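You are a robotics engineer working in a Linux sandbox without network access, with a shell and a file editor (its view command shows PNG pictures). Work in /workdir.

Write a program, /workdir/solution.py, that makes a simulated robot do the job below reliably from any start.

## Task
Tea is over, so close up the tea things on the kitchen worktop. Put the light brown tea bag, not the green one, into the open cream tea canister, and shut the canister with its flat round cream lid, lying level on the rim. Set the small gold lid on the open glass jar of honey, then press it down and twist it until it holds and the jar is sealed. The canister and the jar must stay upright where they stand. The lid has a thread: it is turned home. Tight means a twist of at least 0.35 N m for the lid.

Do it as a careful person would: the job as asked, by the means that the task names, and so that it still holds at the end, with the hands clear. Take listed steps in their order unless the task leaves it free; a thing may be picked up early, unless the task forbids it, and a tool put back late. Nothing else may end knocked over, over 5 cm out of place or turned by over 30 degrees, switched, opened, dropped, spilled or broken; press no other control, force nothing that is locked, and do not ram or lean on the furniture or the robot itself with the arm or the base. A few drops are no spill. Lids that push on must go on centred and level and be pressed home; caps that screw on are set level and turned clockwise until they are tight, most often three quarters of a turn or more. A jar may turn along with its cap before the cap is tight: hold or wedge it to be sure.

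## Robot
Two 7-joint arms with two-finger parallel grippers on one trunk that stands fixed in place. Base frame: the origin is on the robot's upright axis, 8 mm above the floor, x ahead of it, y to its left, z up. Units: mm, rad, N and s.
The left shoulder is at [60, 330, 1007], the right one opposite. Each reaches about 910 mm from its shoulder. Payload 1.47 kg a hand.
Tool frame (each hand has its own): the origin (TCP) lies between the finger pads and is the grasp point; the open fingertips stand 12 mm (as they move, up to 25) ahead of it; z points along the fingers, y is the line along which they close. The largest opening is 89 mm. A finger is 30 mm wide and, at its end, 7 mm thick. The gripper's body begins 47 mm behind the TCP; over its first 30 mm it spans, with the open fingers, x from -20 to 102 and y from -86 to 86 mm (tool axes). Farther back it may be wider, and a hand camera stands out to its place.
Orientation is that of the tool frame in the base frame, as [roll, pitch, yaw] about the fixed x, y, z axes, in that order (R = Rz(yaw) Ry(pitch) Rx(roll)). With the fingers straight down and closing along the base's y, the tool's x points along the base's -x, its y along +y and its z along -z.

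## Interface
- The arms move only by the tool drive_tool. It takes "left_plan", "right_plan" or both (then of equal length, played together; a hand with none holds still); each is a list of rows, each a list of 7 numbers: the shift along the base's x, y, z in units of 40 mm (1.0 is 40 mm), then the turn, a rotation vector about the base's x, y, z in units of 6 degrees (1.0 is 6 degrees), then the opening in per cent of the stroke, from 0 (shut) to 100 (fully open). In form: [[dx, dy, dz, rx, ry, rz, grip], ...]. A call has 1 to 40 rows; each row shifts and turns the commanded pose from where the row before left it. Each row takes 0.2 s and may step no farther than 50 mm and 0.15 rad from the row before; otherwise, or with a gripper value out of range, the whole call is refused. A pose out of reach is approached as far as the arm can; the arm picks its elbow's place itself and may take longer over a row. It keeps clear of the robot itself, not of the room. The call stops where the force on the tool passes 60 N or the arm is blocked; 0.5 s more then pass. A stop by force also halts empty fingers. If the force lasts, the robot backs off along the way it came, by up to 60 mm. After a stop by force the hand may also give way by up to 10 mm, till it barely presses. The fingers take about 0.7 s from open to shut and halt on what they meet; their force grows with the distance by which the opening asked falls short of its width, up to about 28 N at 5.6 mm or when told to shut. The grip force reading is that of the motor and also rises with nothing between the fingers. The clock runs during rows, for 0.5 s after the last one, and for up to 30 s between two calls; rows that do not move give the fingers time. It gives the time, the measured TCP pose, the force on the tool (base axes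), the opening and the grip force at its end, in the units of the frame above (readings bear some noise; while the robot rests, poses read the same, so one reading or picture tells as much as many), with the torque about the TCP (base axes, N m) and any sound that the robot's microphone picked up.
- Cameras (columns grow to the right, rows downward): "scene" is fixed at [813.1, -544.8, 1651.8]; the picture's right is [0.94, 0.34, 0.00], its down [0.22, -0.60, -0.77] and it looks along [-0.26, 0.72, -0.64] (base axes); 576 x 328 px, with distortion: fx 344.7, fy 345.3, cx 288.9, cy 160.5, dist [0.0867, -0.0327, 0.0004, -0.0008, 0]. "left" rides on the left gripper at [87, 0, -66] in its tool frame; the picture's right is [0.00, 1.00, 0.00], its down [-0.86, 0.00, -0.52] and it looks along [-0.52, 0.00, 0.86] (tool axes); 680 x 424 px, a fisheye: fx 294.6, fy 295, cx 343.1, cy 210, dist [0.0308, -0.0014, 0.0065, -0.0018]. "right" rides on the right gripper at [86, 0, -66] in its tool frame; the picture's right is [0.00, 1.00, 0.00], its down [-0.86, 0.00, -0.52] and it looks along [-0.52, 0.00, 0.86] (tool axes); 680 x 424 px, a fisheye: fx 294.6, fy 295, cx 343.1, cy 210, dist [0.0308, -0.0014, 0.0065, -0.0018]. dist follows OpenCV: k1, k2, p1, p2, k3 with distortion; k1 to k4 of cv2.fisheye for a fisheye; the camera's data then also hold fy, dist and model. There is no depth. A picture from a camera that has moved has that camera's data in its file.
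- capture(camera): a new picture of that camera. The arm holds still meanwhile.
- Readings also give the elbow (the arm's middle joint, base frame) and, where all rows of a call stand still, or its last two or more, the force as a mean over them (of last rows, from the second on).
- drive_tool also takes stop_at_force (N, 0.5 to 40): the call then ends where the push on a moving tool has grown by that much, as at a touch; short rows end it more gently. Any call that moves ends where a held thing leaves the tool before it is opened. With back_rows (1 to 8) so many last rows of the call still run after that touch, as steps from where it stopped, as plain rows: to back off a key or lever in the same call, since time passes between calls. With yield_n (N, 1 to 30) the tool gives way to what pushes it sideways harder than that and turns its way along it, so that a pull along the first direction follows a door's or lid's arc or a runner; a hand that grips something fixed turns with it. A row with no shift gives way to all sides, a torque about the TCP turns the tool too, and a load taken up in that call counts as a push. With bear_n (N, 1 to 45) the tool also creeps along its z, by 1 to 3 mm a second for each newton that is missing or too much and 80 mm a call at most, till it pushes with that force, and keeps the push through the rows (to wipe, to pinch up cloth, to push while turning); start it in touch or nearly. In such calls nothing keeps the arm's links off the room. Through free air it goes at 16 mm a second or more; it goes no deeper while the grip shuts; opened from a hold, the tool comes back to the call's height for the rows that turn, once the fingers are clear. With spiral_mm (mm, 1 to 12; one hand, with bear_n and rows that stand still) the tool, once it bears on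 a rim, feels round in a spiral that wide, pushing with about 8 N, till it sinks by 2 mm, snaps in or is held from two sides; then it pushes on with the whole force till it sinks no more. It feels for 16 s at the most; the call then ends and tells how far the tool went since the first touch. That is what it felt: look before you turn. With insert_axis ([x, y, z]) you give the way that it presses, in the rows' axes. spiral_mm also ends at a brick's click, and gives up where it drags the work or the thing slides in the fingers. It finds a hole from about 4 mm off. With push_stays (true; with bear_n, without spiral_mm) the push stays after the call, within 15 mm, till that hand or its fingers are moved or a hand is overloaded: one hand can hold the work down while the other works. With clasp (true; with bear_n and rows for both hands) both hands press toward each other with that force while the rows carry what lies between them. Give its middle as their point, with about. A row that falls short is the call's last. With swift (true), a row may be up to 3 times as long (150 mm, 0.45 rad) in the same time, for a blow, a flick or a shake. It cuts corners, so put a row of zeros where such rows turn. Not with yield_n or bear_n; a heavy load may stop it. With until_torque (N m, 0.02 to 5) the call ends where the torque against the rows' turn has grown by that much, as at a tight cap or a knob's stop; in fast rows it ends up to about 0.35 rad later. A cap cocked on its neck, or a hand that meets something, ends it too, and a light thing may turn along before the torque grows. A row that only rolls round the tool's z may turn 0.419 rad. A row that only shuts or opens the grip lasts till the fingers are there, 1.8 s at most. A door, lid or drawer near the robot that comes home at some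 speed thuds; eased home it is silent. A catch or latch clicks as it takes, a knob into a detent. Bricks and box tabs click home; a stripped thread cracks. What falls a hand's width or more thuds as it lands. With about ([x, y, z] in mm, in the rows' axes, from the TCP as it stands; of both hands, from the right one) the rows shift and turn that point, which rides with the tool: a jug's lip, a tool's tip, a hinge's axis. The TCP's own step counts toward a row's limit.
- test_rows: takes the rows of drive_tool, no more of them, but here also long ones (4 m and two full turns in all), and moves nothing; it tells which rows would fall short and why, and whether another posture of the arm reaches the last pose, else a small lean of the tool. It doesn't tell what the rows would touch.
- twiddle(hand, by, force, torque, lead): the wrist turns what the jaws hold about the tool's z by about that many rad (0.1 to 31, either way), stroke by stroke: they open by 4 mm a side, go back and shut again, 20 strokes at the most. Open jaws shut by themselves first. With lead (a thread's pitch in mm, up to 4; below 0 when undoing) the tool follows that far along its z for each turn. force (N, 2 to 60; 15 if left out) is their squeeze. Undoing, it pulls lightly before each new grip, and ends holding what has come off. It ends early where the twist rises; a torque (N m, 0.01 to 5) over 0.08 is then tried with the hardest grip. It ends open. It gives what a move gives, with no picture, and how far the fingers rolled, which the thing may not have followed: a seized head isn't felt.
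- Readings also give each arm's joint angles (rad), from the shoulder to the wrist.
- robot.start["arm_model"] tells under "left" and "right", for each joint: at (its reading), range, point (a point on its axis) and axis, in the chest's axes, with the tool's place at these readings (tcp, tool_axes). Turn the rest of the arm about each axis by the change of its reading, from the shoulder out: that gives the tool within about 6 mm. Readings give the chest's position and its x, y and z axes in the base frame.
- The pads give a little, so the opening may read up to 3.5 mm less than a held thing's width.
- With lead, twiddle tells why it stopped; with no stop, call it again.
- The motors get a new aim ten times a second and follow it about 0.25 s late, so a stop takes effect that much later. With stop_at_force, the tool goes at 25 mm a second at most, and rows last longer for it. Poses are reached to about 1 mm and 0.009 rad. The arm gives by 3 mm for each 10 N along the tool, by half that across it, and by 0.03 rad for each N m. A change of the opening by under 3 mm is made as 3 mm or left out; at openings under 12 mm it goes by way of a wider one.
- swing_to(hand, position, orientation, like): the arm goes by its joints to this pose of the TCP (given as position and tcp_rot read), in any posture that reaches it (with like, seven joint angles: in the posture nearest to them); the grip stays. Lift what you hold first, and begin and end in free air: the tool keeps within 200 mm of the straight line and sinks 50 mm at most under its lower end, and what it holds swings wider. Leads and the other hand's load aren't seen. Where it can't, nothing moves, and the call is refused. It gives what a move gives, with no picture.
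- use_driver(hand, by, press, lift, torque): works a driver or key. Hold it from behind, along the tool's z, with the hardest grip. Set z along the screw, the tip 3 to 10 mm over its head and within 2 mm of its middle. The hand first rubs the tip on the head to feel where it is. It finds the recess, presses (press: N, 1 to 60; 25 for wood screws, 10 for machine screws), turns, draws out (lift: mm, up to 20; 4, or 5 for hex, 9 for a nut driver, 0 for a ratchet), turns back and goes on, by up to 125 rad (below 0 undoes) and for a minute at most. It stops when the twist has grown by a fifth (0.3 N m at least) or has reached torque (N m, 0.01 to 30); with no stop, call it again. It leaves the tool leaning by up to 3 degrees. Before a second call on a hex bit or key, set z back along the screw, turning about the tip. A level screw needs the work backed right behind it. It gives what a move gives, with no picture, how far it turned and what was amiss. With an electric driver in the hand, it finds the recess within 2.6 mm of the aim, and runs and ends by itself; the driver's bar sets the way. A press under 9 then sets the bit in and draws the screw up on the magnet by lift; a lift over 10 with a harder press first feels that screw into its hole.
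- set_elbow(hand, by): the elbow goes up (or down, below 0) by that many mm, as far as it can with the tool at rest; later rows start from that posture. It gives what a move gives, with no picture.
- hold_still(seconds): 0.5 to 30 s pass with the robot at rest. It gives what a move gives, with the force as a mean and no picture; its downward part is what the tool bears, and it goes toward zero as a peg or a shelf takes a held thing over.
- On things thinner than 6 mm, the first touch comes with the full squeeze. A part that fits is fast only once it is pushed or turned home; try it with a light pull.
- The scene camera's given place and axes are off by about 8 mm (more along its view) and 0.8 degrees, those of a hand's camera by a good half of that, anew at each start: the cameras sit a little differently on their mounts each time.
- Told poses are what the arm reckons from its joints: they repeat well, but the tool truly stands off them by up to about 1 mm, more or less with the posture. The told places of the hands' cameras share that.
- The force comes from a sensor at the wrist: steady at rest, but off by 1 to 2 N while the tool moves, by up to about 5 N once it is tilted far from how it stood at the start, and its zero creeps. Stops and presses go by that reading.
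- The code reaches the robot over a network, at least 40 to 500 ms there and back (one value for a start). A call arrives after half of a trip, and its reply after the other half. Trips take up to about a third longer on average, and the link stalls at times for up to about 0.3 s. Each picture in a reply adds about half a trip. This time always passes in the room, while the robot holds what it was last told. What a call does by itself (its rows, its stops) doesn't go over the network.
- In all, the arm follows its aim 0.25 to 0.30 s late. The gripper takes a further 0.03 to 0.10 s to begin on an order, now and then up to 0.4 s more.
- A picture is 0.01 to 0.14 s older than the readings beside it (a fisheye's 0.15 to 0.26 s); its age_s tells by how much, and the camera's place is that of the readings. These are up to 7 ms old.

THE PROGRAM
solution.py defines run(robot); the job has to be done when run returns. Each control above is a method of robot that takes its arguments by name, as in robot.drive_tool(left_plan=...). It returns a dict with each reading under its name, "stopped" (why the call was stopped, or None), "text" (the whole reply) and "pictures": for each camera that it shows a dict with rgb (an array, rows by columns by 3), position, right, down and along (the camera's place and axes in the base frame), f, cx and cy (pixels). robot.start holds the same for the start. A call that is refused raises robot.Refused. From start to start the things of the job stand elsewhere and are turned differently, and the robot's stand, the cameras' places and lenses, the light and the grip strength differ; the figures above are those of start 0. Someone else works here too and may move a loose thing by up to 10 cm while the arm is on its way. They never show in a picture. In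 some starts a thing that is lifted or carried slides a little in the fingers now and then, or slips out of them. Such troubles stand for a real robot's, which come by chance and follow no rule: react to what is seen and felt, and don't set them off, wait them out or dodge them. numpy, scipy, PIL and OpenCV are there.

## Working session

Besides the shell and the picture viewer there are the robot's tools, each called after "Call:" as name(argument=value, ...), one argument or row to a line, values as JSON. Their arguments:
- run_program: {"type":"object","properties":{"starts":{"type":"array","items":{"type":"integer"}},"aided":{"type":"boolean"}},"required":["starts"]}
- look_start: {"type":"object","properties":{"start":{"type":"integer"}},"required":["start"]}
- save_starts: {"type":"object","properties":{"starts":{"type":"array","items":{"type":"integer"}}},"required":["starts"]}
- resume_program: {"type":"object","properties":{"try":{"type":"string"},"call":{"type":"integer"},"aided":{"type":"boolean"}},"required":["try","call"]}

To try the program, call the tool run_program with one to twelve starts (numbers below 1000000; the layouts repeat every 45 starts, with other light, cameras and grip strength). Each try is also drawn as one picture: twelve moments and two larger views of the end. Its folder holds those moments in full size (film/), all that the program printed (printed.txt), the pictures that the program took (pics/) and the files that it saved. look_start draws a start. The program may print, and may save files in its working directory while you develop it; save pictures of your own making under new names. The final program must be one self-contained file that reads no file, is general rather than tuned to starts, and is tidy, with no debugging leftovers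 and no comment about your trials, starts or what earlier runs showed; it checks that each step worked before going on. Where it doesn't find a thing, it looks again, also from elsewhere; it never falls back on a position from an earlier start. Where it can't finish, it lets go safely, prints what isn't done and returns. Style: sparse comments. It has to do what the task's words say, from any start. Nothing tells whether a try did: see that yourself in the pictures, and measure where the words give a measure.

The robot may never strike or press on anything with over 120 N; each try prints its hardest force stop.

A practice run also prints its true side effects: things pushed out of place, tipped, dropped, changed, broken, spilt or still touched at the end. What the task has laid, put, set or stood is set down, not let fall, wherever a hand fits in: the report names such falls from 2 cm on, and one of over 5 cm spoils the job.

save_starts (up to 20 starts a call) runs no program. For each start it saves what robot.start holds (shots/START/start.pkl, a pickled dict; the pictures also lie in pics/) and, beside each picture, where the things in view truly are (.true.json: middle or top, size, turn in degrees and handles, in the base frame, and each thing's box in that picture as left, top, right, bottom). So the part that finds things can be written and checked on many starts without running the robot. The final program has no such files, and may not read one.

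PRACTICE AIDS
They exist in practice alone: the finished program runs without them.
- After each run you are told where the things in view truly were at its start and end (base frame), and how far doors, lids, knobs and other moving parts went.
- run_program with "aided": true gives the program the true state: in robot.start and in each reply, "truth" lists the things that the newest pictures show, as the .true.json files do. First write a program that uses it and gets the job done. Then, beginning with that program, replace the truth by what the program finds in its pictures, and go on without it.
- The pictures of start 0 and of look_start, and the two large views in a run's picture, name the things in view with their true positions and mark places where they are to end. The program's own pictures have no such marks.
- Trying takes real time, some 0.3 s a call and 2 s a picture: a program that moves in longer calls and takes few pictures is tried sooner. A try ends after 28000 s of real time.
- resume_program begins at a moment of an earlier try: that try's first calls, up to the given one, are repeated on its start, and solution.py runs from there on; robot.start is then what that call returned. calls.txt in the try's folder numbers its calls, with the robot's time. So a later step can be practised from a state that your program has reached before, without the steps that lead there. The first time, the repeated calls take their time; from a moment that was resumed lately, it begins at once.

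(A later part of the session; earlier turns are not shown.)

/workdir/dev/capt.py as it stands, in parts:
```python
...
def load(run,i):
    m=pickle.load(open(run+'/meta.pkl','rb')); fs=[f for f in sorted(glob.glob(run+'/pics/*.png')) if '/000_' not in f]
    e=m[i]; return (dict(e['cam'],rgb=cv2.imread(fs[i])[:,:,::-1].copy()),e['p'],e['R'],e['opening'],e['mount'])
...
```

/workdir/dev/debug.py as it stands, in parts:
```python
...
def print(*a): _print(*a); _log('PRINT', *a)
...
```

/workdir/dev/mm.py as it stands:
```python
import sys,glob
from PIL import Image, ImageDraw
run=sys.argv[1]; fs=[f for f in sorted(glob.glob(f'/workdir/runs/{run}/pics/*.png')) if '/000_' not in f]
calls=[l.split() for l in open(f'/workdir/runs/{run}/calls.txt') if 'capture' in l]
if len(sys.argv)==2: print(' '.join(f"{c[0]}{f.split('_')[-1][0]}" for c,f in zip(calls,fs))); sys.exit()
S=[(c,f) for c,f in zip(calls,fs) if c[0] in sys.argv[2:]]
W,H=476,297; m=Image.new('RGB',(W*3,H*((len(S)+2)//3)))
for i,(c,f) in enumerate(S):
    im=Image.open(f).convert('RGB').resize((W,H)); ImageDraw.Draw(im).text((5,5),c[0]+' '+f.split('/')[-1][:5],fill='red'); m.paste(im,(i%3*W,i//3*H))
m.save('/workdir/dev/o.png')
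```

```bash
cd /workdir; cat dev/job.py
```

```text
# ---------------------------------------------------------------- the job

TIGHT, FIRM = 0.35, 0.5  # N m: the twist that the gold lid needs, and that which it is given
LID_SEAT, CAP_SEAT = 127, 101  # height of a lid's foot over its vessel's when it is home
LID_PITCH, LID_DROOP, DIP = 36.5, 13, 9
LOOKOUTS = (0, 30), (-45, 30), (-20, 55), (-65, 45), (35, 40)  # heading and lean

# How a held thing can shift: its pivot, the spread of its shifts and tilts, and guesses (forward, across, up, droop).
PLAY_IN_HAND = {
    BAG: ((0, 0, 4), (3, 0.3, 0.3, 0.1, 0.5), ((0, -7, 7), (0,), (0,), (0,))),
    LID: ((-44, 0, 8), (0.7, 3, 0.5, 0.5, 3), ((0,), (0, -8, 8), (0,), range(-18, 19, 3))),
    CAP: ((0, 0, 8), (2, 0.2, 2, 0.1, 0.3), ((0, -5, 5), (0,), (0, -4, 4, 8), (0,))),
}


def pinch_pose(point, heading, lean, opening):
    """The pose whose pads close on the upright through a point, with the fingers' lowest corner at its height."""
    tool, inset = attitude(heading, lean), min(13, 0.45 * lean)
    return point - tool @ (-inset, 0, fingertip(opening)) + (16 - inset) * np.sin(np.radians(lean)) * UP, tool


def flange_pose(point, tool, opening):
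    """The pose that has the lower fingertip's pad at a point, for jaws that close up and down."""
    return point - tool @ (0, -np.sign(tool[2, 1]) * opening / 2, fingertip(opening)), tool


class Job:
    def __init__(self, robot):
        self.arms = [Arm(robot, "left"), Arm(robot, "right")]
        self.troubles = Trouble, robot.Refused, ValueError, cv2.error
        self.foot, self.yaw, self.views = {}, {}, {}
        self.not_at = {name: [] for name in SIZE}  # places that a close look has ruled out, such as glints
        self.level = self.arms[0].shoulder[2]
        self.held = None  # the held thing's foot and axes in the tool frame
        self.taken_from = {}  # for an arm that holds something: its pose and opening at the pick
        self.flange_openings = cycle((25.5, 25.5, 27.5))  # jaws with far to go may flick the cream lid away
        self.slide_limits = cycle((4.5, 4.5, 15))  # a gold lid that has slid may also have tilted unseen
        self.empty_hue, self.high_side = None, ZERO
        self.turned, self.twist = 0, 0

    @property
    def crossing(self):
        return self.level + 210

    def arm_for(self, *names):
        """The arm nearer to these things; the other makes way."""
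        arm, other = sorted(self.arms, key=lambda arm: max(apart(self.foot[name], arm.shoulder) for name in names))
        self.withdraw(other)
        return arm

    def withdraw(self, arm):
        if np.linalg.norm(arm.tcp - arm.lookout()[0]) > 5:
            arm.travel(*arm.lookout(), self.crossing)

    def accomplish(self, step, worked):
        for _ in range(6):
            self.guarded(step)
            verdict = self.guarded(worked)
            if verdict or verdict is None and self.guarded(worked):
                return True
        return False

    def guarded(self, action):
        try:
            return action()
        except self.troubles as trouble:
            print("Trouble:", trouble)
            self.let_go()

    def let_go(self):
        """Sets down what is held where it was taken, and takes the hands away."""
        for arm in self.arms:
            with suppress(*self.troubles):
                if arm in self.taken_from:
                    tcp, tool, opening = self.taken_from[arm]
                    arm.travel(tcp * FLAT + self.crossing * UP, tool, self.crossing, step=15)
                    arm.drive(min(0, tcp[2] + 30 - arm.tcp[2]) * UP, step=5, stop_at_force=6)
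                    arm.touch(arm.tcp[2] - tcp[2] - 1, 5)
                    self.release(arm, opening)
                    arm.drive(-25 * arm.tool[:, 2], step=5)
            with suppress(*self.troubles):
                self.withdraw(arm)

    def release(self, arm, opening):
        arm.jaws(opening)
        del self.taken_from[arm]

    # ---- finding things

    def find_things(self):
        pairs = []
        for arm in self.arms:
            arm.swing(*arm.lookout(15))
            shots = []
            for heading, arm.grip in ((15, 89), (-15, 89), (0, 40)):
                arm.move(*arm.lookout(heading))
                shots.append(arm.shot())
            arm.mount = calibrate(shots)
            pairs.append([View(*shot, arm.mount) for shot in shots[:2]])
        self.level = worktop_height(pairs) + 1
        self.survey([CANISTER, LID, BAG, JAR, CAP], sum(pairs, []))
        self.level = np.median([foot[2] for foot in self.foot.values()])

    def survey(self, names, views):
        """Finds things anywhere in reach, looking from more and more places."""
        def missing():
            return [name for name in names if not any(
                some and self.note(some, name, (600, 0, self.level), 750) for some in (views, views[-1:]))]

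        names = missing()
        for (heading, lean), arm in product(LOOKOUTS, self.arms[::-1]):
            if names:
                arm.grip = 89
                arm.travel(*arm.lookout(max(heading, -40) if arm.side == "left" else heading, lean), self.crossing)
                views = views + [arm.look()]
                self.withdraw(arm)
                names = missing()
        if names:
            raise Trouble("cannot find the " + " and the ".join(names))

    def note(self, views, name, centre, reach):
        """Records where the pictures show a thing. Returns whether they do."""
        ruled_out = self.not_at[name] if reach > 300 else []
        if name == BAG and reach > 300:
            if CANISTER not in self.foot or LID not in self.foot:
                return False
            centre, reach = self.foot[CANISTER], 300
        found = [f for f in detect(views, name, np.array(centre, float), reach)
                 if all(apart(f[1], place) > 25 for place in ruled_out)]
        if name == BAG:
            found = [f for f in found if self.brownness(views, f[1]) > 0.02]
            found.sort(key=lambda f: -self.brownness(views, f[1]) if f[0] > 0.55 else 1)
        if found:
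            self.foot[name], self.yaw[name], self.views[name] = *found[0][1:], views
        return bool(found)

    def brownness(self, views, foot):
        """How much redder and darker than the cream lid a tea bag is; the green one is neither."""
        pairs = [(view.tint(foot + 6 * UP, 12), view.tint(self.foot[LID] + 26 * UP, 26)) for view in views]
        bag, lid = max(pairs, key=lambda pair: pair[0][2] * pair[1][2] - pair[0][1] - pair[1][1])
        return (bag[0] - lid[0]) @ (1, -1.3, 0)

    def views_of(self, arm, point, back=45, tool=None):
        """Two pictures from over a point, the last with the camera right above it."""
        heading, views = arm.heading(point), []
        if tool is None:
            arm.grip = 89
        for aside in (-70, 0):
            tcp = (point + spin(heading) @ (-back, aside, 0)) * FLAT + self.crossing * UP
            tools = [attitude(heading, lean) for lean in range(35, 71, 5)] if tool is None else [tool]
            while arm.slack(tcp, tools[-1]) < 10:
                tcp = tcp - 10 * ahead(heading)
            arm.travel(tcp, next(t for t in tools if arm.slack(tcp, t) >= 10), self.crossing)
            views.append(arm.look())
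        return views

    def find(self, arm, name, tool=None):
        """Locates a thing from close by. A hand that holds something keeps the given tool axes."""
        for back, reach in ((45, 130), (130, 300), (45, 130), (75, 130), (20, 130)):
            last = self.foot[name] * FLAT + self.level * UP
            if not self.note(self.views_of(arm, last, back, tool), name, last, reach):
                if reach == 300 and tool is None:
                    self.not_at[name].append(last)
                    with suppress(Trouble):
                        self.survey([name], [])
            elif tool is not None or reach == 130 and apart(last, self.foot[name]) < 110:
                return self.foot[name]
        raise Trouble(f"cannot find the {name}")

    def still_there(self, name, view):
        foot, yaw, shares = refine(self.views[name] + [view], name, self.foot[name], self.yaw[name])
        if shares[-1] < 0.8 * LEAST_SHARE[name] or apart(foot, self.foot[name]) > 3:
            return False
        self.foot[name], self.yaw[name] = foot, yaw
        return True

    # ---- choosing and making grips

    def room(self, arm, pose, opening, ignore):
        """The least of a pose's margins: to the things around it and to the end of the arm's reach."""
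        spheres = hand_spheres(*pose, opening)
        gaps = [gap_to_tube(spheres, foot, *SIZE[name]) for name, foot in self.foot.items() if name not in ignore]
        return min(arm.slack(*pose), arm.slack(pose[0] * FLAT + self.crossing * UP, pose[1]), *gaps)

    def least_lean(self, arm, point, start):
        """The steepest way, from start on, in which the fingers reach down to a point."""
        return next((lean for lean in range(start, 65, 2)
                     if self.room(arm, pinch_pose(point, arm.heading(point), lean, 50), 50, SIZE) > 10), 65)

    def reach_for(self, arm, name, opening, choose):
        """Brings the open hand just over the pose that choose() gives, starting over if the thing seems moved."""
        seen_at = ZERO
        for _ in range(4):
            found_again = apart(seen_at, self.find(arm, name)) < 3
            seen_at, (tcp, tool) = self.foot[name], choose()
            arm.grip = opening
            arm.travel(tcp + 45 * UP, tool, self.crossing)
            if self.still_there(name, arm.look()) or found_again:
                tcp = tcp + self.foot[name] - seen_at
                if not arm.drive(tcp + 8 * UP - arm.tcp, step=5, stop_at_force=6):
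                    arm.move(tcp + 6 * UP, tool, exact=True)
                    if self.still_there(name, arm.look()) or found_again:
                        return tcp
        raise Trouble(f"cannot get at the {name}")

    def pick(self, arm, name, opening, squeeze, headings, leans):
        """Takes a flat thing by its sides and lifts it."""
        def choose():
            own = arm.heading(self.foot[name])
            poses = [(pinch_pose(self.foot[name], h, lean, opening), 0.05 * abs(h - own) + 0.1 * lean)
                     for h in headings() for lean in leans if abs(h - own) < 80]
            return max(poses, key=lambda p: min(self.room(arm, p[0], opening, [name]), 15) - p[1] / 4)[0]

        tcp = self.reach_for(arm, name, opening, choose)
        if not arm.touch(22):
            raise Trouble(f"found no ground beside the {name}")
        foot = self.foot[name] + (arm.tcp - tcp) * UP
        arm.drive(2.8 * UP)
        self.taken_from[arm] = arm.tcp, arm.tool, opening
        arm.jaws(squeeze)
        self.held = (foot - arm.tcp) @ arm.tool * (1, 0, 1), arm.tool.T @ facing(arm.tool)
        arm.move(arm.tcp + 30 * UP, step=8)

    def reach_for_flange(self, arm, opening):
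        def choose():
            foot, own, options = self.foot[LID], arm.heading(self.foot[LID]), []
            for turn, roll in product(range(-70, 71, 10), (-90, 90)):
                way, tool = ahead(own + turn), attitude(own + turn, 90 - LID_PITCH, roll)
                tcp, _ = flange_pose(foot - 60 * way + 5.8 * UP, tool, opening)
                room = min(*(self.room(arm, (tcp + d * way, tool), opening, [LID]) for d in (0, 30)),
                           apart(foot + 16 * way, self.foot[CANISTER]) - 94)
                options.append((min(room, 15) - 0.03 * abs(turn) - 0.001 * roll, tcp, tool))
            return max(options, key=lambda option: option[0])[1:]

        tcp = self.reach_for(arm, LID, opening, choose)
        if not arm.touch(8.5, 2):
            arm.move(tcp + UP, exact=True)

    def pinch_lid(self, arm):
        """The cream lid is wider than the jaws open, so they take its flange from above and below."""
        way, across = facing(arm.tool)[:, 0], (self.foot[LID] - arm.tcp) @ arm.tool[:, 0]
        arm.drive(20 * way, step=3, stop_at_force=12)
        if not 13 < arm.jaws(0) < 25:
            arm.jaws(28)
            arm.drive(-20 * way, step=5)
            raise Trouble("the jaws missed the cream lid")
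        self.taken_from[arm] = arm.tcp, arm.tool, 28
        arm.move(arm.tcp + 30 * UP + 9 * way, step=2)
        arm.move(arm.tcp * FLAT + self.crossing * UP, step=15)
        axes = facing(arm.tool) @ spin(LID_DROOP, (0, 1, 0))
        foot = axes @ (44, 0, -8) + across * arm.tool[:, 0] - flange_pose(ZERO, arm.tool, arm.opening)[0]
        self.held = foot @ arm.tool, arm.tool.T @ axes
        self.check_hold(arm, LID, arm.look())

    # ---- carrying

    def check_hold(self, arm, name, view):
        """Updates from a picture how the held thing sits in the fingers."""
        if arm.opening < 8:
            del self.taken_from[arm]
            raise Trouble(f"the {name} slipped out of the fingers")
        pivot, spread, guesses = PLAY_IN_HAND[name]
        foot, axes = arm.tcp + arm.tool @ self.held[0], arm.tool @ self.held[1]
        about, fits = foot + axes @ pivot, []
        for *shift, droop in product(*guesses):
            turn, shift = spin(droop, axes[:, 1]), axes @ shift
            guess = about + shift + turn @ (foot - about)
            fits.append(fit_tilted([view], name, guess, turn @ axes, about + shift, spread))
        foot, axes, share = max(fits, key=lambda f: f[2] - 0.006 * np.linalg.norm(f[0] - foot))
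        if share > (0.3 if name == LID else 0.5):
            self.held = (foot - arm.tcp) @ arm.tool, arm.tool.T @ axes

    def tilt(self, arm):
        return -np.degrees(np.arcsin(arm.tool[2] @ self.held[1][:, 0]))

    def over(self, arm, vessel, forward, height, tilt):
        """The pose that has the held thing's foot at this place from a vessel's mouth, its far side tilted down."""
        heading = arm.heading(self.foot[vessel])
        tool = spin(heading) @ spin(tilt, (0, 1, 0)) @ self.held[1].T
        return self.foot[vessel] + spin(heading) @ (forward, 0, SIZE[vessel][1] + height) - tool @ self.held[0], tool

    def bring(self, arm, name, vessel, *place):
        """Carries the held thing to a place over a vessel, until a picture from there confirms both."""
        found_again = False
        for _ in range(5):
            arm.travel(*self.over(arm, vessel, *place), self.crossing, step=18, rate=5)
            arm.unwind()
            view, seen_at = arm.look(), self.foot[vessel]
            self.check_hold(arm, name, view)
            if not (self.still_there(vessel, view) or found_again):
                found_again = apart(self.find(arm, vessel, arm.tool), seen_at) < 3
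            elif np.linalg.norm(self.over(arm, vessel, *place)[0] - arm.tcp) < 6:
                return
        raise Trouble(f"cannot get the {name} over the {vessel}")

    def dip(self, arm, vessel, forward, height):
        """Lowers a tilted lid a little off centre, so that its far edge passes the rim."""
< truncated lines 300-380 >
...self.lift_onto_canister(arm)

    def lift_onto_canister(self, arm):
        self.pinch_lid(arm)
        for _ in range(3):
            self.bring(arm, LID, CANISTER, -3, 45, DIP)
            self.dip(arm, CANISTER, -3.5, 3.5)
            self.check_hold(arm, LID, arm.look())
            if abs(self.tilt(arm) - DIP) < 2.5:  # else the lid has sagged on the way down
                break
        self.ease_on(arm, CANISTER, 6, 3)
        arm.touch(10, 2)
        self.roll_off_rim(arm)

    def roll_off_rim(self, arm):
        """Tips the jaws as they open: the lower finger lies on the rim, and a plain pull would drag the canister."""
        (way, across, _), tool, opening = facing(arm.tool).T, arm.tool, arm.opening
        tip = arm.tcp - flange_pose(ZERO, tool, opening)[0]
        del self.taken_from[arm]
        for share in np.linspace(0, 1, 7)[1:]:
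            arm.grip = opening + share * (44 - opening)
            tipped = spin(share * (lean_of(tool) - 35), across) @ tool
            arm.move(*flange_pose(tip - share ** 2 * (3 * way + 2 * UP), tipped, arm.grip), rate=3)
        arm.drive(3 * UP - 2 * way, step=1)
        arm.drive(-20 * way, step=4)

    def cream_lid_is_on(self):
        return self.is_on(LID, CANISTER, LID_SEAT + 3)

    def press_cream_lid(self):
        arm = self.arm_for(CANISTER)
        if self.high_side.any():
            faces_arm = self.high_side @ ahead(arm.heading(self.foot[LID])) < -0.5
            (self.lay_cream_lid_anew if faces_arm else self.nudge_cream_lid)(arm)
            if not self.cream_lid_is_on():
                raise Trouble("the cream lid is no longer on the canister")
        arm.jaws(0)
        tcp, tool = self.fingertips_on(arm, self.top_when_home(LID, CANISTER, LID_SEAT) + 20 * self.high_side)
        arm.travel(tcp + 25 * UP, tool, self.crossing)
        self.push_down(arm, tcp, tool, 45)

    def lay_cream_lid_anew(self, arm):
        """Takes a lid that hangs on the rim by its high side and lays it on again."""
        point = self.foot[LID] * FLAT + 62 * self.high_side + (self.foot[CANISTER][2] + 144) * UP
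        heading = np.degrees(np.arctan2(*-self.high_side[1::-1]))
        poses = [flange_pose(point, attitude(heading, 90 - LID_PITCH, roll), 28) for roll in (-90, 90)]
        arm.grip = 28
        self.withdraw(arm)
        arm.travel(*max(poses, key=lambda pose: self.room(arm, pose, 28, [LID, CANISTER])), self.crossing, exact=True)
        self.lift_onto_canister(arm)

    def nudge_cream_lid(self, arm):
        """Pushes a lid that hangs on the rim inward from its high side."""
        lid, way = self.foot[LID], self.high_side
        for distance in range(50, 90):
            tcp, tool = self.fingertips_on(arm, lid * FLAT + distance * way + (self.foot[CANISTER][2] + 146) * UP)
            if gap_to_tube(hand_spheres(tcp, tool, 0), lid, 49, 26) > 6:
                break
        arm.jaws(0)
        arm.travel(tcp, tool, self.crossing, step=10)
        arm.drive(-(14 + 6 * max(0, way @ tool[:, 2])) * way, step=1, stop_at_force=5)
        arm.move(tcp, step=5)

    def top_when_home(self, name, vessel, seat):
        return self.foot[name] * FLAT + (self.foot[vessel][2] + seat + SIZE[name][1]) * UP

    def feel_lid(self, name, vessel, seat):
        """How far a lid stands proud of its seat at three spots, and the directions of these from its middle."""
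        arm, top = self.arm_for(vessel), self.top_when_home(name, vessel, seat)
        spots = np.array([ahead(arm.heading(top) + a) for a in (180, 60, -60)])
        tcp, tool = self.fingertips_on(arm, top)
        arm.jaws(0)
        arm.travel(tcp + 25 * UP, tool, self.crossing)
        return [self.push_down(arm, tcp + 0.55 * SIZE[name][0] * spot, tool) for spot in spots], spots

    def cream_lid_is_home(self):
        heights, spots = self.feel_lid(LID, CANISTER, LID_SEAT)
        self.high_side = unit(heights @ spots) if np.ptp(heights) > 1.8 else ZERO
        return np.ptp(heights) <= 1.8 and np.mean(heights) < 3

    # ---- gold lid

    def set_on_gold_lid(self):
        arm = self.arm_for(JAR, CAP)
        lean = self.least_lean(arm, self.find(arm, JAR) + 113 * UP, 15) + DIP
        self.pick(arm, CAP, 70, 0, lambda: range(-150, 151, 10), range(min(lean, 64), 65, 4))
        as_taken = self.held[0]
        self.bring(arm, CAP, JAR, -65, 25, 0)
        if abs(arm.opening - 57) > 4 or np.linalg.norm(self.held[0] - as_taken) > next(self.slide_limits):
            raise Trouble("the gold lid sits badly in the fingers")
        free = arm.force
        self.dip(arm, JAR, 3.5, -9)
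        self.ease_on(arm, JAR, -6, 0)
        arm.touch(12, 5)
        if arm.tcp[2] > self.over(arm, JAR, 0, -5, 0)[0][2]:
            arm.drive(rest=2, bear_n=8, spiral_mm=4, insert_axis=[0, 0, -1])
        if arm.tcp[2] > self.over(arm, JAR, 0, -4, 0)[0][2] and arm.comes_away(free):
            raise Trouble("the gold lid does not go over the jar's neck")
        self.release(arm, 70)
        arm.move(arm.tcp + 30 * UP, step=8)

    def gold_lid_is_on(self):
        if not self.is_on(CAP, JAR, CAP_SEAT + 3):
            return False
        self.foot[JAR] = self.foot[CAP] * FLAT + self.foot[JAR] * UP
        return True

    def best_stroke(self, arm, leans, holder):
        """The merit of the best clockwise stroke on the gold lid, with its lean and its headings, from and to."""
        def margin(heading, lean, lift):
            pose = pinch_pose(self.foot[JAR] + (CAP_SEAT + 3.5 + lift) * UP, heading, lean, 57)
            return min(self.room(arm, pose, 68, [JAR, CAP]), gap_between(hand_spheres(*pose, 68), holder), 22)

        own, best = arm.heading(self.foot[JAR]), (-999, None)
        headings = own + np.arange(75, -76, -5)
        for lean in leans:
            margins = [margin(heading, lean, 0) for heading in headings]
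            for first, last in combinations(range(len(headings)), 2):
                start, end, least = headings[first], headings[last], min(margins[first:last + 1])
                merit = start - end + least - 0.3 * abs(lean - 15) - 0.2 * abs((start + end) / 2 - own)
                if 4 <= last - first <= 11 and least > 7 and merit > best[0]:
                    if min(margin(start, lean, lift) for lift in (25, 50, 90, 135)) > 7:
                        best = merit, (lean, start, end)
        return best

    def plan_hold(self, arm, other):
        """The other hand's pose on the jar and the stroke that stays clear of it; None if it cannot reach."""
        jar, best = self.foot[JAR], (-999, None)
        for turn, (height, lean) in product(range(-40, 41, 10), ((66, 73), (46, 69))):
            way, tool = ahead(other.heading(jar) + turn), attitude(other.heading(jar) + turn, lean)
            short = max(10, -other.slack(jar + height * UP, tool) / np.cos(np.radians(turn)))
            tcp = jar + height * UP - short * way
            if short < 37 and self.room(other, (tcp - 65 * way, tool), 89, [JAR, CAP]) > 15:
                merit, stroke = self.best_stroke(arm, range(5, 76, 10), hand_spheres(tcp, tool, 66))
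                best = max(best, (merit - 0.3 * abs(turn) - 3 * short, (tcp, tool, stroke)), key=lambda b: b[0])
        return best[1]

    def tighten_gold_lid(self):
        arm = self.arm_for(JAR)
        other = self.arms[arm is self.arms[0]]
        plan = self.plan_hold(arm, other)
        if plan is None:
            return self.tighten_one_handed(arm, other)
        tcp, tool, stroke = plan
        behind = tcp - 65 * facing(tool)[:, 0]
        self.withdraw(arm)
        other.grip = 89
        other.travel(behind, tool, self.crossing + 10, step=25)
        try:
            self.sight_jar(arm, stroke)
            other.drive(tcp - other.tcp, step=5, stop_at_force=6)
            if apart(tcp, other.tcp) > 5:
                raise Trouble("the other hand does not get to the jar")
            if apart(tcp, self.foot[JAR]) > 20:  # mere fingertips squeeze the jar away unless its lid is held
                self.screw(arm, stroke, 450, 13, other)
            elif abs(other.jaws(0) - 66) < 6:
                self.screw(arm, stroke, 450, 8)
            else:
                raise Trouble("the other hand missed the jar")
        finally:
            with suppress(*self.troubles):
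                arm.travel(*arm.lookout(), self.crossing + 40)
            other.jaws(89)
            other.move(behind, tool, step=15)

    def sight_jar(self, arm, stroke):
        """The jar's foot, from a picture of the gold lid on it, taken just over the start of the stroke."""
        (lean, start, end), arm.grip = stroke, 68
        tcp, tool = pinch_pose(self.foot[JAR] + 145 * UP, start, lean, 57)
        hardest = attitude(max(start, end, key=lambda heading: abs(heading - arm.heading(tcp))), lean)
        arm.travel(tcp, tool, self.crossing + 40 if apart(tcp, arm.tcp) > 10 else 0, via=hardest, step=25)
        foot, _, shares = refine([arm.look()], CAP, self.foot[JAR] + (CAP_SEAT + 1.5) * UP, 0, 2)
        if shares[0] < 0.5:
            raise Trouble("the jar has moved")
        self.foot[CAP], self.foot[JAR] = foot, foot * FLAT + self.foot[JAR] * UP
        return self.foot[JAR]

    def screw(self, arm, stroke, angle, push, helper=None):
        """Presses and turns the gold lid, stroke by stroke, until it is firm or has turned by this angle."""
        (lean, start, end), limit = stroke, self.turned + angle
        axis = self.sight_jar(arm, stroke) + (CAP_SEAT + 3.5) * UP
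        tcp, tool = pinch_pose(axis, start, lean, 57)
        try:
            while self.turned < limit - 5 and self.twist < FIRM:
                arm.move(tcp, tool, exact=True, step=8)
                twist = self.make_stroke(arm, axis, min(start - end, limit - self.turned), push, helper)
                self.twist = max(self.twist, twist)
                self.turned += max(5, turn_between(arm.tool, tool)[2])
                if twist > TIGHT:  # the pads may slip before the twist is firm
                    limit = min(limit, self.turned + 40)
                arm.move(arm.tcp * FLAT + tcp * UP, exact=True)
                arm.drive(turn=turn_between(arm.tool, tool) * UP, about=axis)
        finally:
            arm.jaws(68)
            arm.move(tcp, tool)
            arm.move(tcp + 40 * UP, step=10)

    def make_stroke(self, arm, axis, angle, push, helper):
        """One clockwise stroke, which goes on in small steps if it is stopped early. Returns the twist at its end."""
        tool, free, idle = arm.tool, arm.force, arm.twist(axis)
        if abs(arm.jaws(0) - 57) > 4:
            raise Trouble("the fingers missed the gold lid")
        arm.press(push, free)
        if helper:
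            helper.jaws(50)
        for _ in range(2):
            if arm.drive(ZERO, -angle / 2 * UP, axis, rate=2.5 if self.turned + angle < 225 else 0.8, until_torque=0.2):
                break
        for _ in range(int(min(angle, 20) - turn_between(arm.tool, tool)[2])):
            strain = (arm.force - arm.tool @ tool.T @ free - push * UP) * (UP if helper else 1)
            arm.drive((0.4 * strain).clip(-8, 8), -UP, axis, rest=2)
            if arm.twist(axis) - idle > FIRM + 0.08:
                break
        arm.drive(rest=2)
        loaded = arm.twist(axis)
        if helper:
            helper.jaws(76)
        arm.unload(free)
        arm.jaws(68)
        return loaded - arm.twist(axis)

    def tighten_one_handed(self, arm, other):
        """Pressing keeps the jar still only while the lid runs down its thread, so the last twist is wrung on."""
        stroke = self.best_stroke(arm, [15], hand_spheres(other.tcp, other.tool, 89))[1]
        if stroke is None:
            raise Trouble("the jar stands too far off for one hand")
        self.screw(arm, stroke, max(270 - self.turned, 25), 16)
        # A lid that still turns rolls the jar outward, and too far out the jar slips away.
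        for offset, enough in 3 * [(7.5, 0.18)] + [(12.5, TIGHT), (11.5, TIGHT)]:
            if self.twist < enough and self.gold_lid_is_on():
                self.twist = self.wring(arm, self.sight_jar(arm, stroke), offset)

    def wring(self, arm, jar, offset):
        """Cants the open jaws like a wrench, one finger on the lid and one on the jar, both off their axis.

        The push that holds the jar down goes through the lid. Returns the twist between the lid and the jar.
        """
        axes = spin(arm.heading(jar) + 30)
        beside_jar, beside_lid = np.sqrt(np.square([34, 28.3]) - offset ** 2)
        drop = np.sqrt(89 ** 2 + 8 ** 2 - (beside_jar + beside_lid) ** 2)
        cant = np.degrees(np.arctan2(drop, beside_jar + beside_lid) - np.arctan2(8, 89))
        on_lid, hinge = jar + axes @ (-offset, -beside_lid, 115), axes[:, 0]
        tool = spin(-cant, hinge) @ axes @ attitude(0, 0)
        tcp, arm.grip = on_lid - tool @ (15, 44.5, fingertip(89) - 8), 89
        for shift in (0, 6, 80), (0, 6, 10), (0, -2, 6):
            arm.move(tcp + axes @ shift, tool, exact=True)
        free, idle, greatest = arm.force, arm.moment(on_lid), 0
        arm.drive(-10 * UP, step=0.7, stop_at_force=2.5)
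        lever = (beside_lid + np.sqrt(26 ** 2 - offset ** 2)) / 1000  # any longer and the jar tips
        for push in 8, 16, 26, 36, 46, *[55] * 12, 47, 39, 31, 24, 17, 10:
            if arm.tcp[2] < tcp[2] - 8:
                break
            strain, couple = arm.force - free - push * UP, (arm.moment(on_lid) - idle) @ hinge
            greatest = max(greatest, couple)
            arm.drive((strain * (0.4, 0.4, 0.6)).clip(-7, 7), np.clip(1.2 * (couple - lever * push), -1, 1) * hinge,
                      on_lid, step=2, rest=2)
        arm.unload(free)
        arm.drive(turn=turn_between(arm.tool, tool) + 4 * hinge, about=on_lid, rate=1)
        arm.move(arm.tcp + axes @ (0, 8, 80), step=5)
        return 0.78 * greatest * offset / drop  # friction along the jar takes a share of the couple

    def jar_is_sealed(self):
        if not self.gold_lid_is_on() or self.twist < TIGHT:
            return False
        heights, _ = self.feel_lid(CAP, JAR, CAP_SEAT)
        return np.ptp(heights) < 1.5 and np.mean(heights) < 5


def run(robot):
    job = Job(robot)
    steps = [("find the tea things", job.find_things, lambda: len(job.foot) == len(SIZE)),
             ("put the tea bag into the canister", job.put_in_tea_bag, job.tea_bag_is_in),
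             ("lay the cream lid on the canister", job.lay_on_cream_lid, job.cream_lid_is_on),
             ("press the cream lid home", job.press_cream_lid, job.cream_lid_is_home),
             ("set the gold lid on the honey jar", job.set_on_gold_lid, job.gold_lid_is_on),
             ("screw the gold lid tight", job.tighten_gold_lid, job.jar_is_sealed)]
    while steps and job.accomplish(*steps[0][1:]):
        del steps[0]
    job.let_go()
    if steps:
        print("Not done:", "; ".join(step[0] for step in steps))
    else:
        print(f"Done. The gold lid took a twist of {job.twist:.2f} N m.")
```

```bash
cd /workdir; cat dev/motion.py; cat runs/150_start331380/printed.txt; cd dev; python3 mm.py 150_start331380
```

```text
# ---------------------------------------------------------------- moving

def attitude(heading, lean, roll=0):
    """Tool axes with the fingers down, leant out along the heading; at roll 0 the camera is on the far side."""
    return spin(heading) @ spin(-lean, (0, 1, 0)) @ np.diag([1.0, -1.0, -1.0]) @ spin(roll)


def facing(tool):
    """Level axes whose x is the heading of the fingers."""
    return spin(np.degrees(np.arctan2(tool[1, 2], tool[0, 2])))


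def lean_of(tool):
    return np.degrees(np.arccos(-tool[2, 2]))


def turn_between(axes, others):
    return Rotation.from_matrix(others @ axes.T).as_rotvec(degrees=True)


def hand_spheres(tcp, tool, opening):
    """Centres and radii of spheres that cover a hand with its camera."""
    y, z = opening / 2, fingertip(opening)
    rods = [((x, y + 3.5, z - 4), (x, y + 3.5, z - 38), 4.5, 5) for x in (-12, 0, 12)]
    rods += [((x, y + 11, z - 46), (x, 20, -76), 8, 4) for x in (-9, 9)]
    rods += [((0, y + 7, z - 16), (0, y + 9, z - 42), 8, 3), ((0, y + 28, z - 64), (0, 40, -90), 15, 4),
             ((0, 10, -66), (0, 33, -66), 20, 2), ((0, 15, -108), (0, 12, -163), 40, 3),
             ((-40, 12, -100), (-40, 12, -105), 22, 1), ((0, 0, -190), (0, 0, -265), 44, 4),
             ((90, 0, -82), (90, 0, -82), 18, 1), ((75, 0, -92), (45, 0, -113), 13, 3)]
    centres = np.vstack([np.linspace(a, b, n) for a, b, _, n in rods])
    radii = np.concatenate([[radius] * n for _, _, radius, n in rods])
    return tcp + np.vstack([centres, centres * (1, -1, 1)]) @ tool.T, np.tile(radii, 2)


def gap_between(a, b):
    return (cdist(a[0], b[0]) - a[1][:, None] - b[1]).min()


def gap_to_tube(spheres, foot, outer, height, inner=0):
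    centres, radii = spheres
    out = np.maximum(apart(centres, foot) - outer, inner - apart(centres, foot))
    return (np.hypot(out.clip(0), (centres[:, 2] - foot[2] - height).clip(0)) - radii).min()


class Arm:
    def __init__(self, robot, side):
        self.robot, self.side, self.mount = robot, side, None
        self.shoulder = np.array([60.0, 330.0 if side == "left" else -330.0, 1007.0])
        self.read(robot.start)
        self.grip = self.opening

    def read(self, reply):
        value = {key[len(self.side) + 1:]: reply[key] for key in reply if key.startswith(self.side)}
        self.tcp = np.array(value["position"], float)
        self.tool = Rotation.from_euler("xyz", value["tcp_rot"]).as_matrix()
        self.force = np.array(value.get("mean force", value["ft_force"]), float)
        self.torque = np.array(value["ft_torque"], float)
        self.opening, self.joints = value["opening"], value["joint angles"]

    def heading(self, point):
        return np.degrees(np.arctan2(*(point - self.shoulder)[1::-1]))

    def slack(self, tcp, tool):
        """How much farther the arm could stretch at this pose."""
        reach = tcp - 247 * tool[:, 2] - self.shoulder
        along = reach @ tool[:, 2]
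        return 648 - np.hypot(along, np.sqrt(reach @ reach - along ** 2) - 76)

    def drive(self, shift=ZERO, turn=ZERO, about=None, step=40, rate=8, rest=0, **options):
        """Shifts the tool and turns it about a point, by step mm and rate degrees a row. Returns why it stopped."""
        lever = ZERO if about is None else self.tcp - about
        count = int(np.ceil(np.clip(max(np.linalg.norm(shift) / step, np.linalg.norm(turn) / rate), 1, 40 - rest)))
        path = np.array([shift * f + spin(f, turn) @ lever for f in np.linspace(0, 1, count + 1)])
        rows = np.zeros((count + rest, 7))
        rows[:count, :3], rows[:count, 3:6], rows[:, 6] = np.diff(path, axis=0) / 40, turn / count / 6, self.grip / 0.89
        reply = self.robot.drive_tool(**{self.side + "_plan": rows.clip(None, 100).tolist()}, **options)
        self.read(reply)
        return reply["stopped"] or ""

    def move(self, tcp, tool=None, exact=False, **options):
        """Goes straight to a pose through free air."""
        tool = self.tool if tool is None else tool
        for _ in range(4):
            stopped = self.drive(tcp - self.tcp, turn_between(self.tool, tool), rest=1, **options)
            if stopped and "left the tool" not in stopped:
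                raise Trouble(f"the {self.side} arm was stopped: {stopped}")
            if np.linalg.norm(tcp - self.tcp) < (0.7 if exact else 3):
                return
        if np.linalg.norm(tcp - self.tcp) > 3:
            raise Trouble(f"the {self.side} arm does not reach")

    def swing(self, tcp, tool):
        """Goes by the joints into an easy posture; on a straight way out, the shoulder may wind up."""
        self.read(self.robot.swing_to(hand=self.side, position=tcp.tolist(), like=[0, 0, 0, 1.4, 0, 0.6, 0],
                                      orientation=Rotation.from_matrix(tool).as_euler("xyz").tolist()))

    def unwind(self):
        """Near the end of the wrist's roll, the tool would stray from a straight way."""
        if abs(self.joints[-1]) > 2:
            with suppress(self.robot.Refused):
                self.swing(self.tcp, self.tool)

    def travel(self, tcp, tool, height, via=None, **options):
        """Goes to a pose, crossing over at no less than this height, in the posture that suits the tool axes via."""
        if self.tcp[2] > self.lookout()[0][2] - 5:
            near = (tcp - 40 * ahead(self.heading(tcp))) * FLAT + max(tcp[2], height + 40) * UP
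            with suppress(self.robot.Refused):
                self.swing(near, tool if via is None else via)
        elif self.tcp[2] < height - 10:
            self.move(self.tcp * FLAT + height * UP, **options)
        if tcp[2] < height - 10:
            self.move(tcp * FLAT + height * UP, tool, **options)
        self.move(tcp, tool, **options)

    def jaws(self, opening):
        self.grip = opening
        self.drive(rest=2)
        return self.opening

    def touch(self, depth, force=2.5):
        """Sinks until it is stopped twice at one height, by depth at the most. Returns whether it was."""
        lowest, stopped_at = self.tcp[2] - depth, np.inf
        for _ in range(6):
            stopped = "force" in self.drive((lowest - self.tcp[2]) * UP, step=0.7, stop_at_force=force)
            if self.tcp[2] > stopped_at - 1:
                return True
            if stopped:
                stopped_at = self.tcp[2]
            elif self.tcp[2] < lowest + 2:
                break
        return stopped_at < lowest + 3

    def press(self, force, free):
        """Pushes straight down with this force; free is the force read with no contact."""
        for _ in range(14):
            strain = self.force - free - force * UP
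            if strain[2] > -2 or "limit" in self.drive((strain / 2).clip(-7, 7), step=3, rest=2):
                return

    def unload(self, free):
        for _ in range(10):
            if self.force[2] - free[2] < 6:
                return
            self.drive(((self.force - free) * (0.5, 0.5, 0.7)).clip(-10, 10), step=5, rest=2)

    def comes_away(self, free):
        """Whether a light pull lifts the held thing alone. If more hangs on it, that is set down again."""
        height = self.tcp[2]
        for _ in range(12):
            self.drive(3 * UP, rest=3)
            if free[2] - self.force[2] > 1.5 and self.tcp[2] > height + 2:
                self.touch(15, 4)
                return False
            if self.tcp[2] > height + 10:
                break
        return True

    def moment(self, point):
        return self.torque + np.cross((self.tcp - point) / 1000, self.force)

    def twist(self, axis):
        """The torque on the tool about the upright through a point, anticlockwise from above."""
        return self.moment(axis)[2]

    def shot(self):
        return self.robot.capture(camera=self.side)["pictures"][self.side], self.tcp, self.tool, self.opening

    def look(self):
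        return View(*self.shot(), self.mount)

    def lookout(self, heading=0, lean=50):
        """A pose high over the worktop, clear of all that stands on it."""
        return self.shoulder + 450 * ahead(heading) + 210 * UP, attitude(heading, lean)
Trouble: cannot find the canister
Trouble: cannot find the canister
Trouble: cannot find the canister
Trouble: cannot find the tea bag
Trouble: cannot find the canister
Trouble: cannot find the canister
Trouble: cannot find the tea bag
Trouble: cannot find the canister
Trouble: cannot find the canister
Trouble: cannot find the tea bag
Trouble: cannot find the canister
Trouble: cannot find the canister
Trouble: cannot find the tea bag
Trouble: cannot find the canister
Trouble: cannot find the canister
Not done: put the tea bag into the canister; lay the cream lid on the canister; press the cream lid home; set the gold lid on the honey jar; screw the gold lid tight
3l 5l 7l 10r 12r 14r 17l 19l 21l 23l 25l 27l 29l 31l 33l 35l 39l 41l 43l 45l 47l 49l 51l 53l 55l 57l 60l 63l 72l 80l 82l 84l 86l 88l 90l 92l 94l 96l 98l 102l 104l 106l 108l 110l 112l 114l 116l 118l 120l 124l 126l 128l 130l 133r 135l 138r 143l 148r 153l 158r 163l 168r 173l 178l 180l 182l 184l 186l 188l 192l 194l 196l 198l 200l 202l 204l 206l 208l 210l 214l 216l 218l 220l 222l 224l 226l 228l 230l 232l 236l 238l 240l 242l 245r 247l 250r 255l 260r 265l 270r 275l 280r 285l 290l 292l 294l 296l 298l 300l 304l 306l 308l 310l 312l 314l 316l 318l 320l 322l 326l 328l 330l 332l 334l 336l 338l 340l 342l 344l 348l 350l 352l 354l 357r 359l 362r 367l 372r 377l 382r 387l 392r 397l 402l 404l 406l 408l 410l 412l 416l 418l 420l 422l 424l 426l 428l 430l 432l 434l 438l 440l 442l 444l 446l 448l 450l 452l 454l 456l 460l 462l 464l 466l 469r 471l 474r 479l 484r 489l 494r 499l 504r 509l 514l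 516l 518l 520l 522l 524l 528l 530l 532l 534l 536l 538l 540l 542l 544l 546l 550l 552l 554l 556l 558l 560l 562l 564l 566l 568l
```

```bash
cd /workdir; sed -n 296,384p dev/job.py
```

```text
        raise Trouble(f"cannot get the {name} over the {vessel}")

    def dip(self, arm, vessel, forward, height):
        """Lowers a tilted lid a little off centre, so that its far edge passes the rim."""
        arm.move(*self.over(arm, vessel, forward, 22, DIP), step=15, rate=4)
        arm.move(*self.over(arm, vessel, forward, 11, DIP), exact=True, step=6)
        if arm.touch(11 - height, 3):
            arm.drive(1.5 * UP)

    def ease_on(self, arm, vessel, forward, tilt):
        """Draws the dipped edge against the rim, which centres the lid, and rights it."""
        axes = spin(arm.heading(self.foot[vessel]))
        arm.drive(axes @ (forward, 0, 0), step=1)
        far_edge = arm.tcp + arm.tool @ self.held[0] + axes @ (SIZE[vessel][0] - 6, 0, 0)
        arm.drive(turn=(tilt - self.tilt(arm)) * axes[:, 1], about=far_edge, rate=0.7, stop_at_force=3)

    def is_on(self, name, vessel, height):
        """Whether a lid is seen on its vessel; both may have been moved."""
        for back in (45, 75, 105):
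            seat = self.foot[vessel] + height * UP
            views = self.views_of(self.arm_for(vessel), seat, back)
            if any(self.note(views, name, seat, reach) for reach in (24, 130)):
                if apart(self.foot[name], seat) < 24:
                    return True
                self.foot[vessel] = self.foot[name] * FLAT + self.foot[vessel] * UP
        return False

    def fingertips_on(self, arm, point):
        heading, lean = arm.heading(point), self.least_lean(arm, point + 30 * ahead(arm.heading(point)), 25)
        return pinch_pose(point + 2 * ahead(heading), heading, lean, 0)

    def push_down(self, arm, tcp, tool, force=0):
        """Touches or presses with shut fingers at a pose. Returns how far above it they first touched."""
        arm.move(tcp + 16 * UP, tool)
        free = arm.force
        if not arm.touch(26, 3):
            raise Trouble("the fingers found no lid")
        height = arm.tcp[2] - tcp[2]
        if force:
            arm.drive(rest=19, bear_n=force, insert_axis=[0, 0, -1])
            arm.unload(free)
        arm.move(tcp + 16 * UP, tool)
        return height

    # ---- tea bag

    def put_in_tea_bag(self):
        arm = self.arm_for(BAG, CANISTER)
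        if self.empty_hue is None:
            self.empty_hue = self.look_into_canister()
        self.pick(arm, BAG, 62, 38, lambda: self.yaw[BAG] + np.arange(-270, 181, 90), range(30, 61, 5))
        tilt = lean_of(arm.tool) - self.least_lean(arm, self.foot[CANISTER] + 135 * UP, 30)
        self.bring(arm, BAG, CANISTER, 0, 35, tilt)
        for height in range(-22, 30, 2):
            tcp, tool = self.over(arm, CANISTER, 0, height, tilt)
            if gap_to_tube(hand_spheres(tcp, tool, 49), self.foot[CANISTER], 49, 135, 44) > 5:
                break
        above = self.over(arm, CANISTER, 0, 30, tilt)
        arm.move(*above)
        arm.drive(tcp - arm.tcp, step=3, stop_at_force=3)
        self.release(arm, 49)
        arm.move(*above, step=8)
        arm.jaws(70)

    def look_into_canister(self):
        self.find(self.arm_for(BAG, CANISTER), CANISTER)
        return floor_hue(self.views[CANISTER][-1], self.foot[CANISTER])

    def tea_bag_is_in(self):
        """Whether the canister's floor shows a square, or a new patch of colour as from a bag that leans."""
        if self.empty_hue is None:
            return False
        patch = np.ptp(np.percentile(self.look_into_canister() - self.empty_hue, (20, 92)))
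        floor = self.foot[CANISTER] + 3 * UP
        squares = candidates(self.views[CANISTER][-1:], BAG, floor, 20, 1.5)
        if patch > 0.08 or any(score > 0.62 and apart(foot, floor) < 22 for score, foot, _ in squares):
            del self.foot[BAG]
        return BAG not in self.foot

    # ---- cream lid

    def lay_on_cream_lid(self):
        arm = self.arm_for(LID, CANISTER)
        self.reach_for_flange(arm, next(self.flange_openings))
        self.lift_onto_canister(arm)

    def lift_onto_canister(self, arm):
        self.pinch_lid(arm)
        for _ in range(3):
```

```bash
cd /workdir/dev; python3 mm.py 150_start331380 3 5 17 19 21 23 25 27 33 35 80 82; cat ../shots/331380/pics/000_scene.true.json | python3 -c "
import json,sys
d=json.load(sys.stdin)
for t in (d if isinstance(d,list) else d.get('things',d)): print(str(t)[:200])"
```

```text
{'name': 'breakfast tea bag', 'centre': [681.0, 265.0, 910.0], 'size': [45.0, 45.0, 7.0], 'yaw': 7.0, 'tilt': 0, 'foot_top_z': [907.0, 914.0], 'box': [267, 168, 284, 182]}
{'name': 'tea canister', 'centre': [808.0, 300.0, 974.0], 'size': [96.0, 96.0, 135.0], 'yaw': 7.0, 'tilt': 0, 'foot_top_z': [907.0, 1042.0], 'box': [292, 120, 322, 168]}
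{'name': 'tea canister lid', 'centre': [693.0, 418.0, 920.0], 'size': [100.0, 100.0, 26.0], 'yaw': 7.0, 'tilt': 0, 'foot_top_z': [907.0, 933.0], 'box': [250, 131, 278, 153]}
{'name': 'clover honey jar', 'centre': [734.0, -45.0, 963.0], 'size': [68.0, 68.0, 113.0], 'yaw': -123.0, 'tilt': 0, 'foot_top_z': [907.0, 1020.0], 'box': [321, 217, 349, 259]}
```

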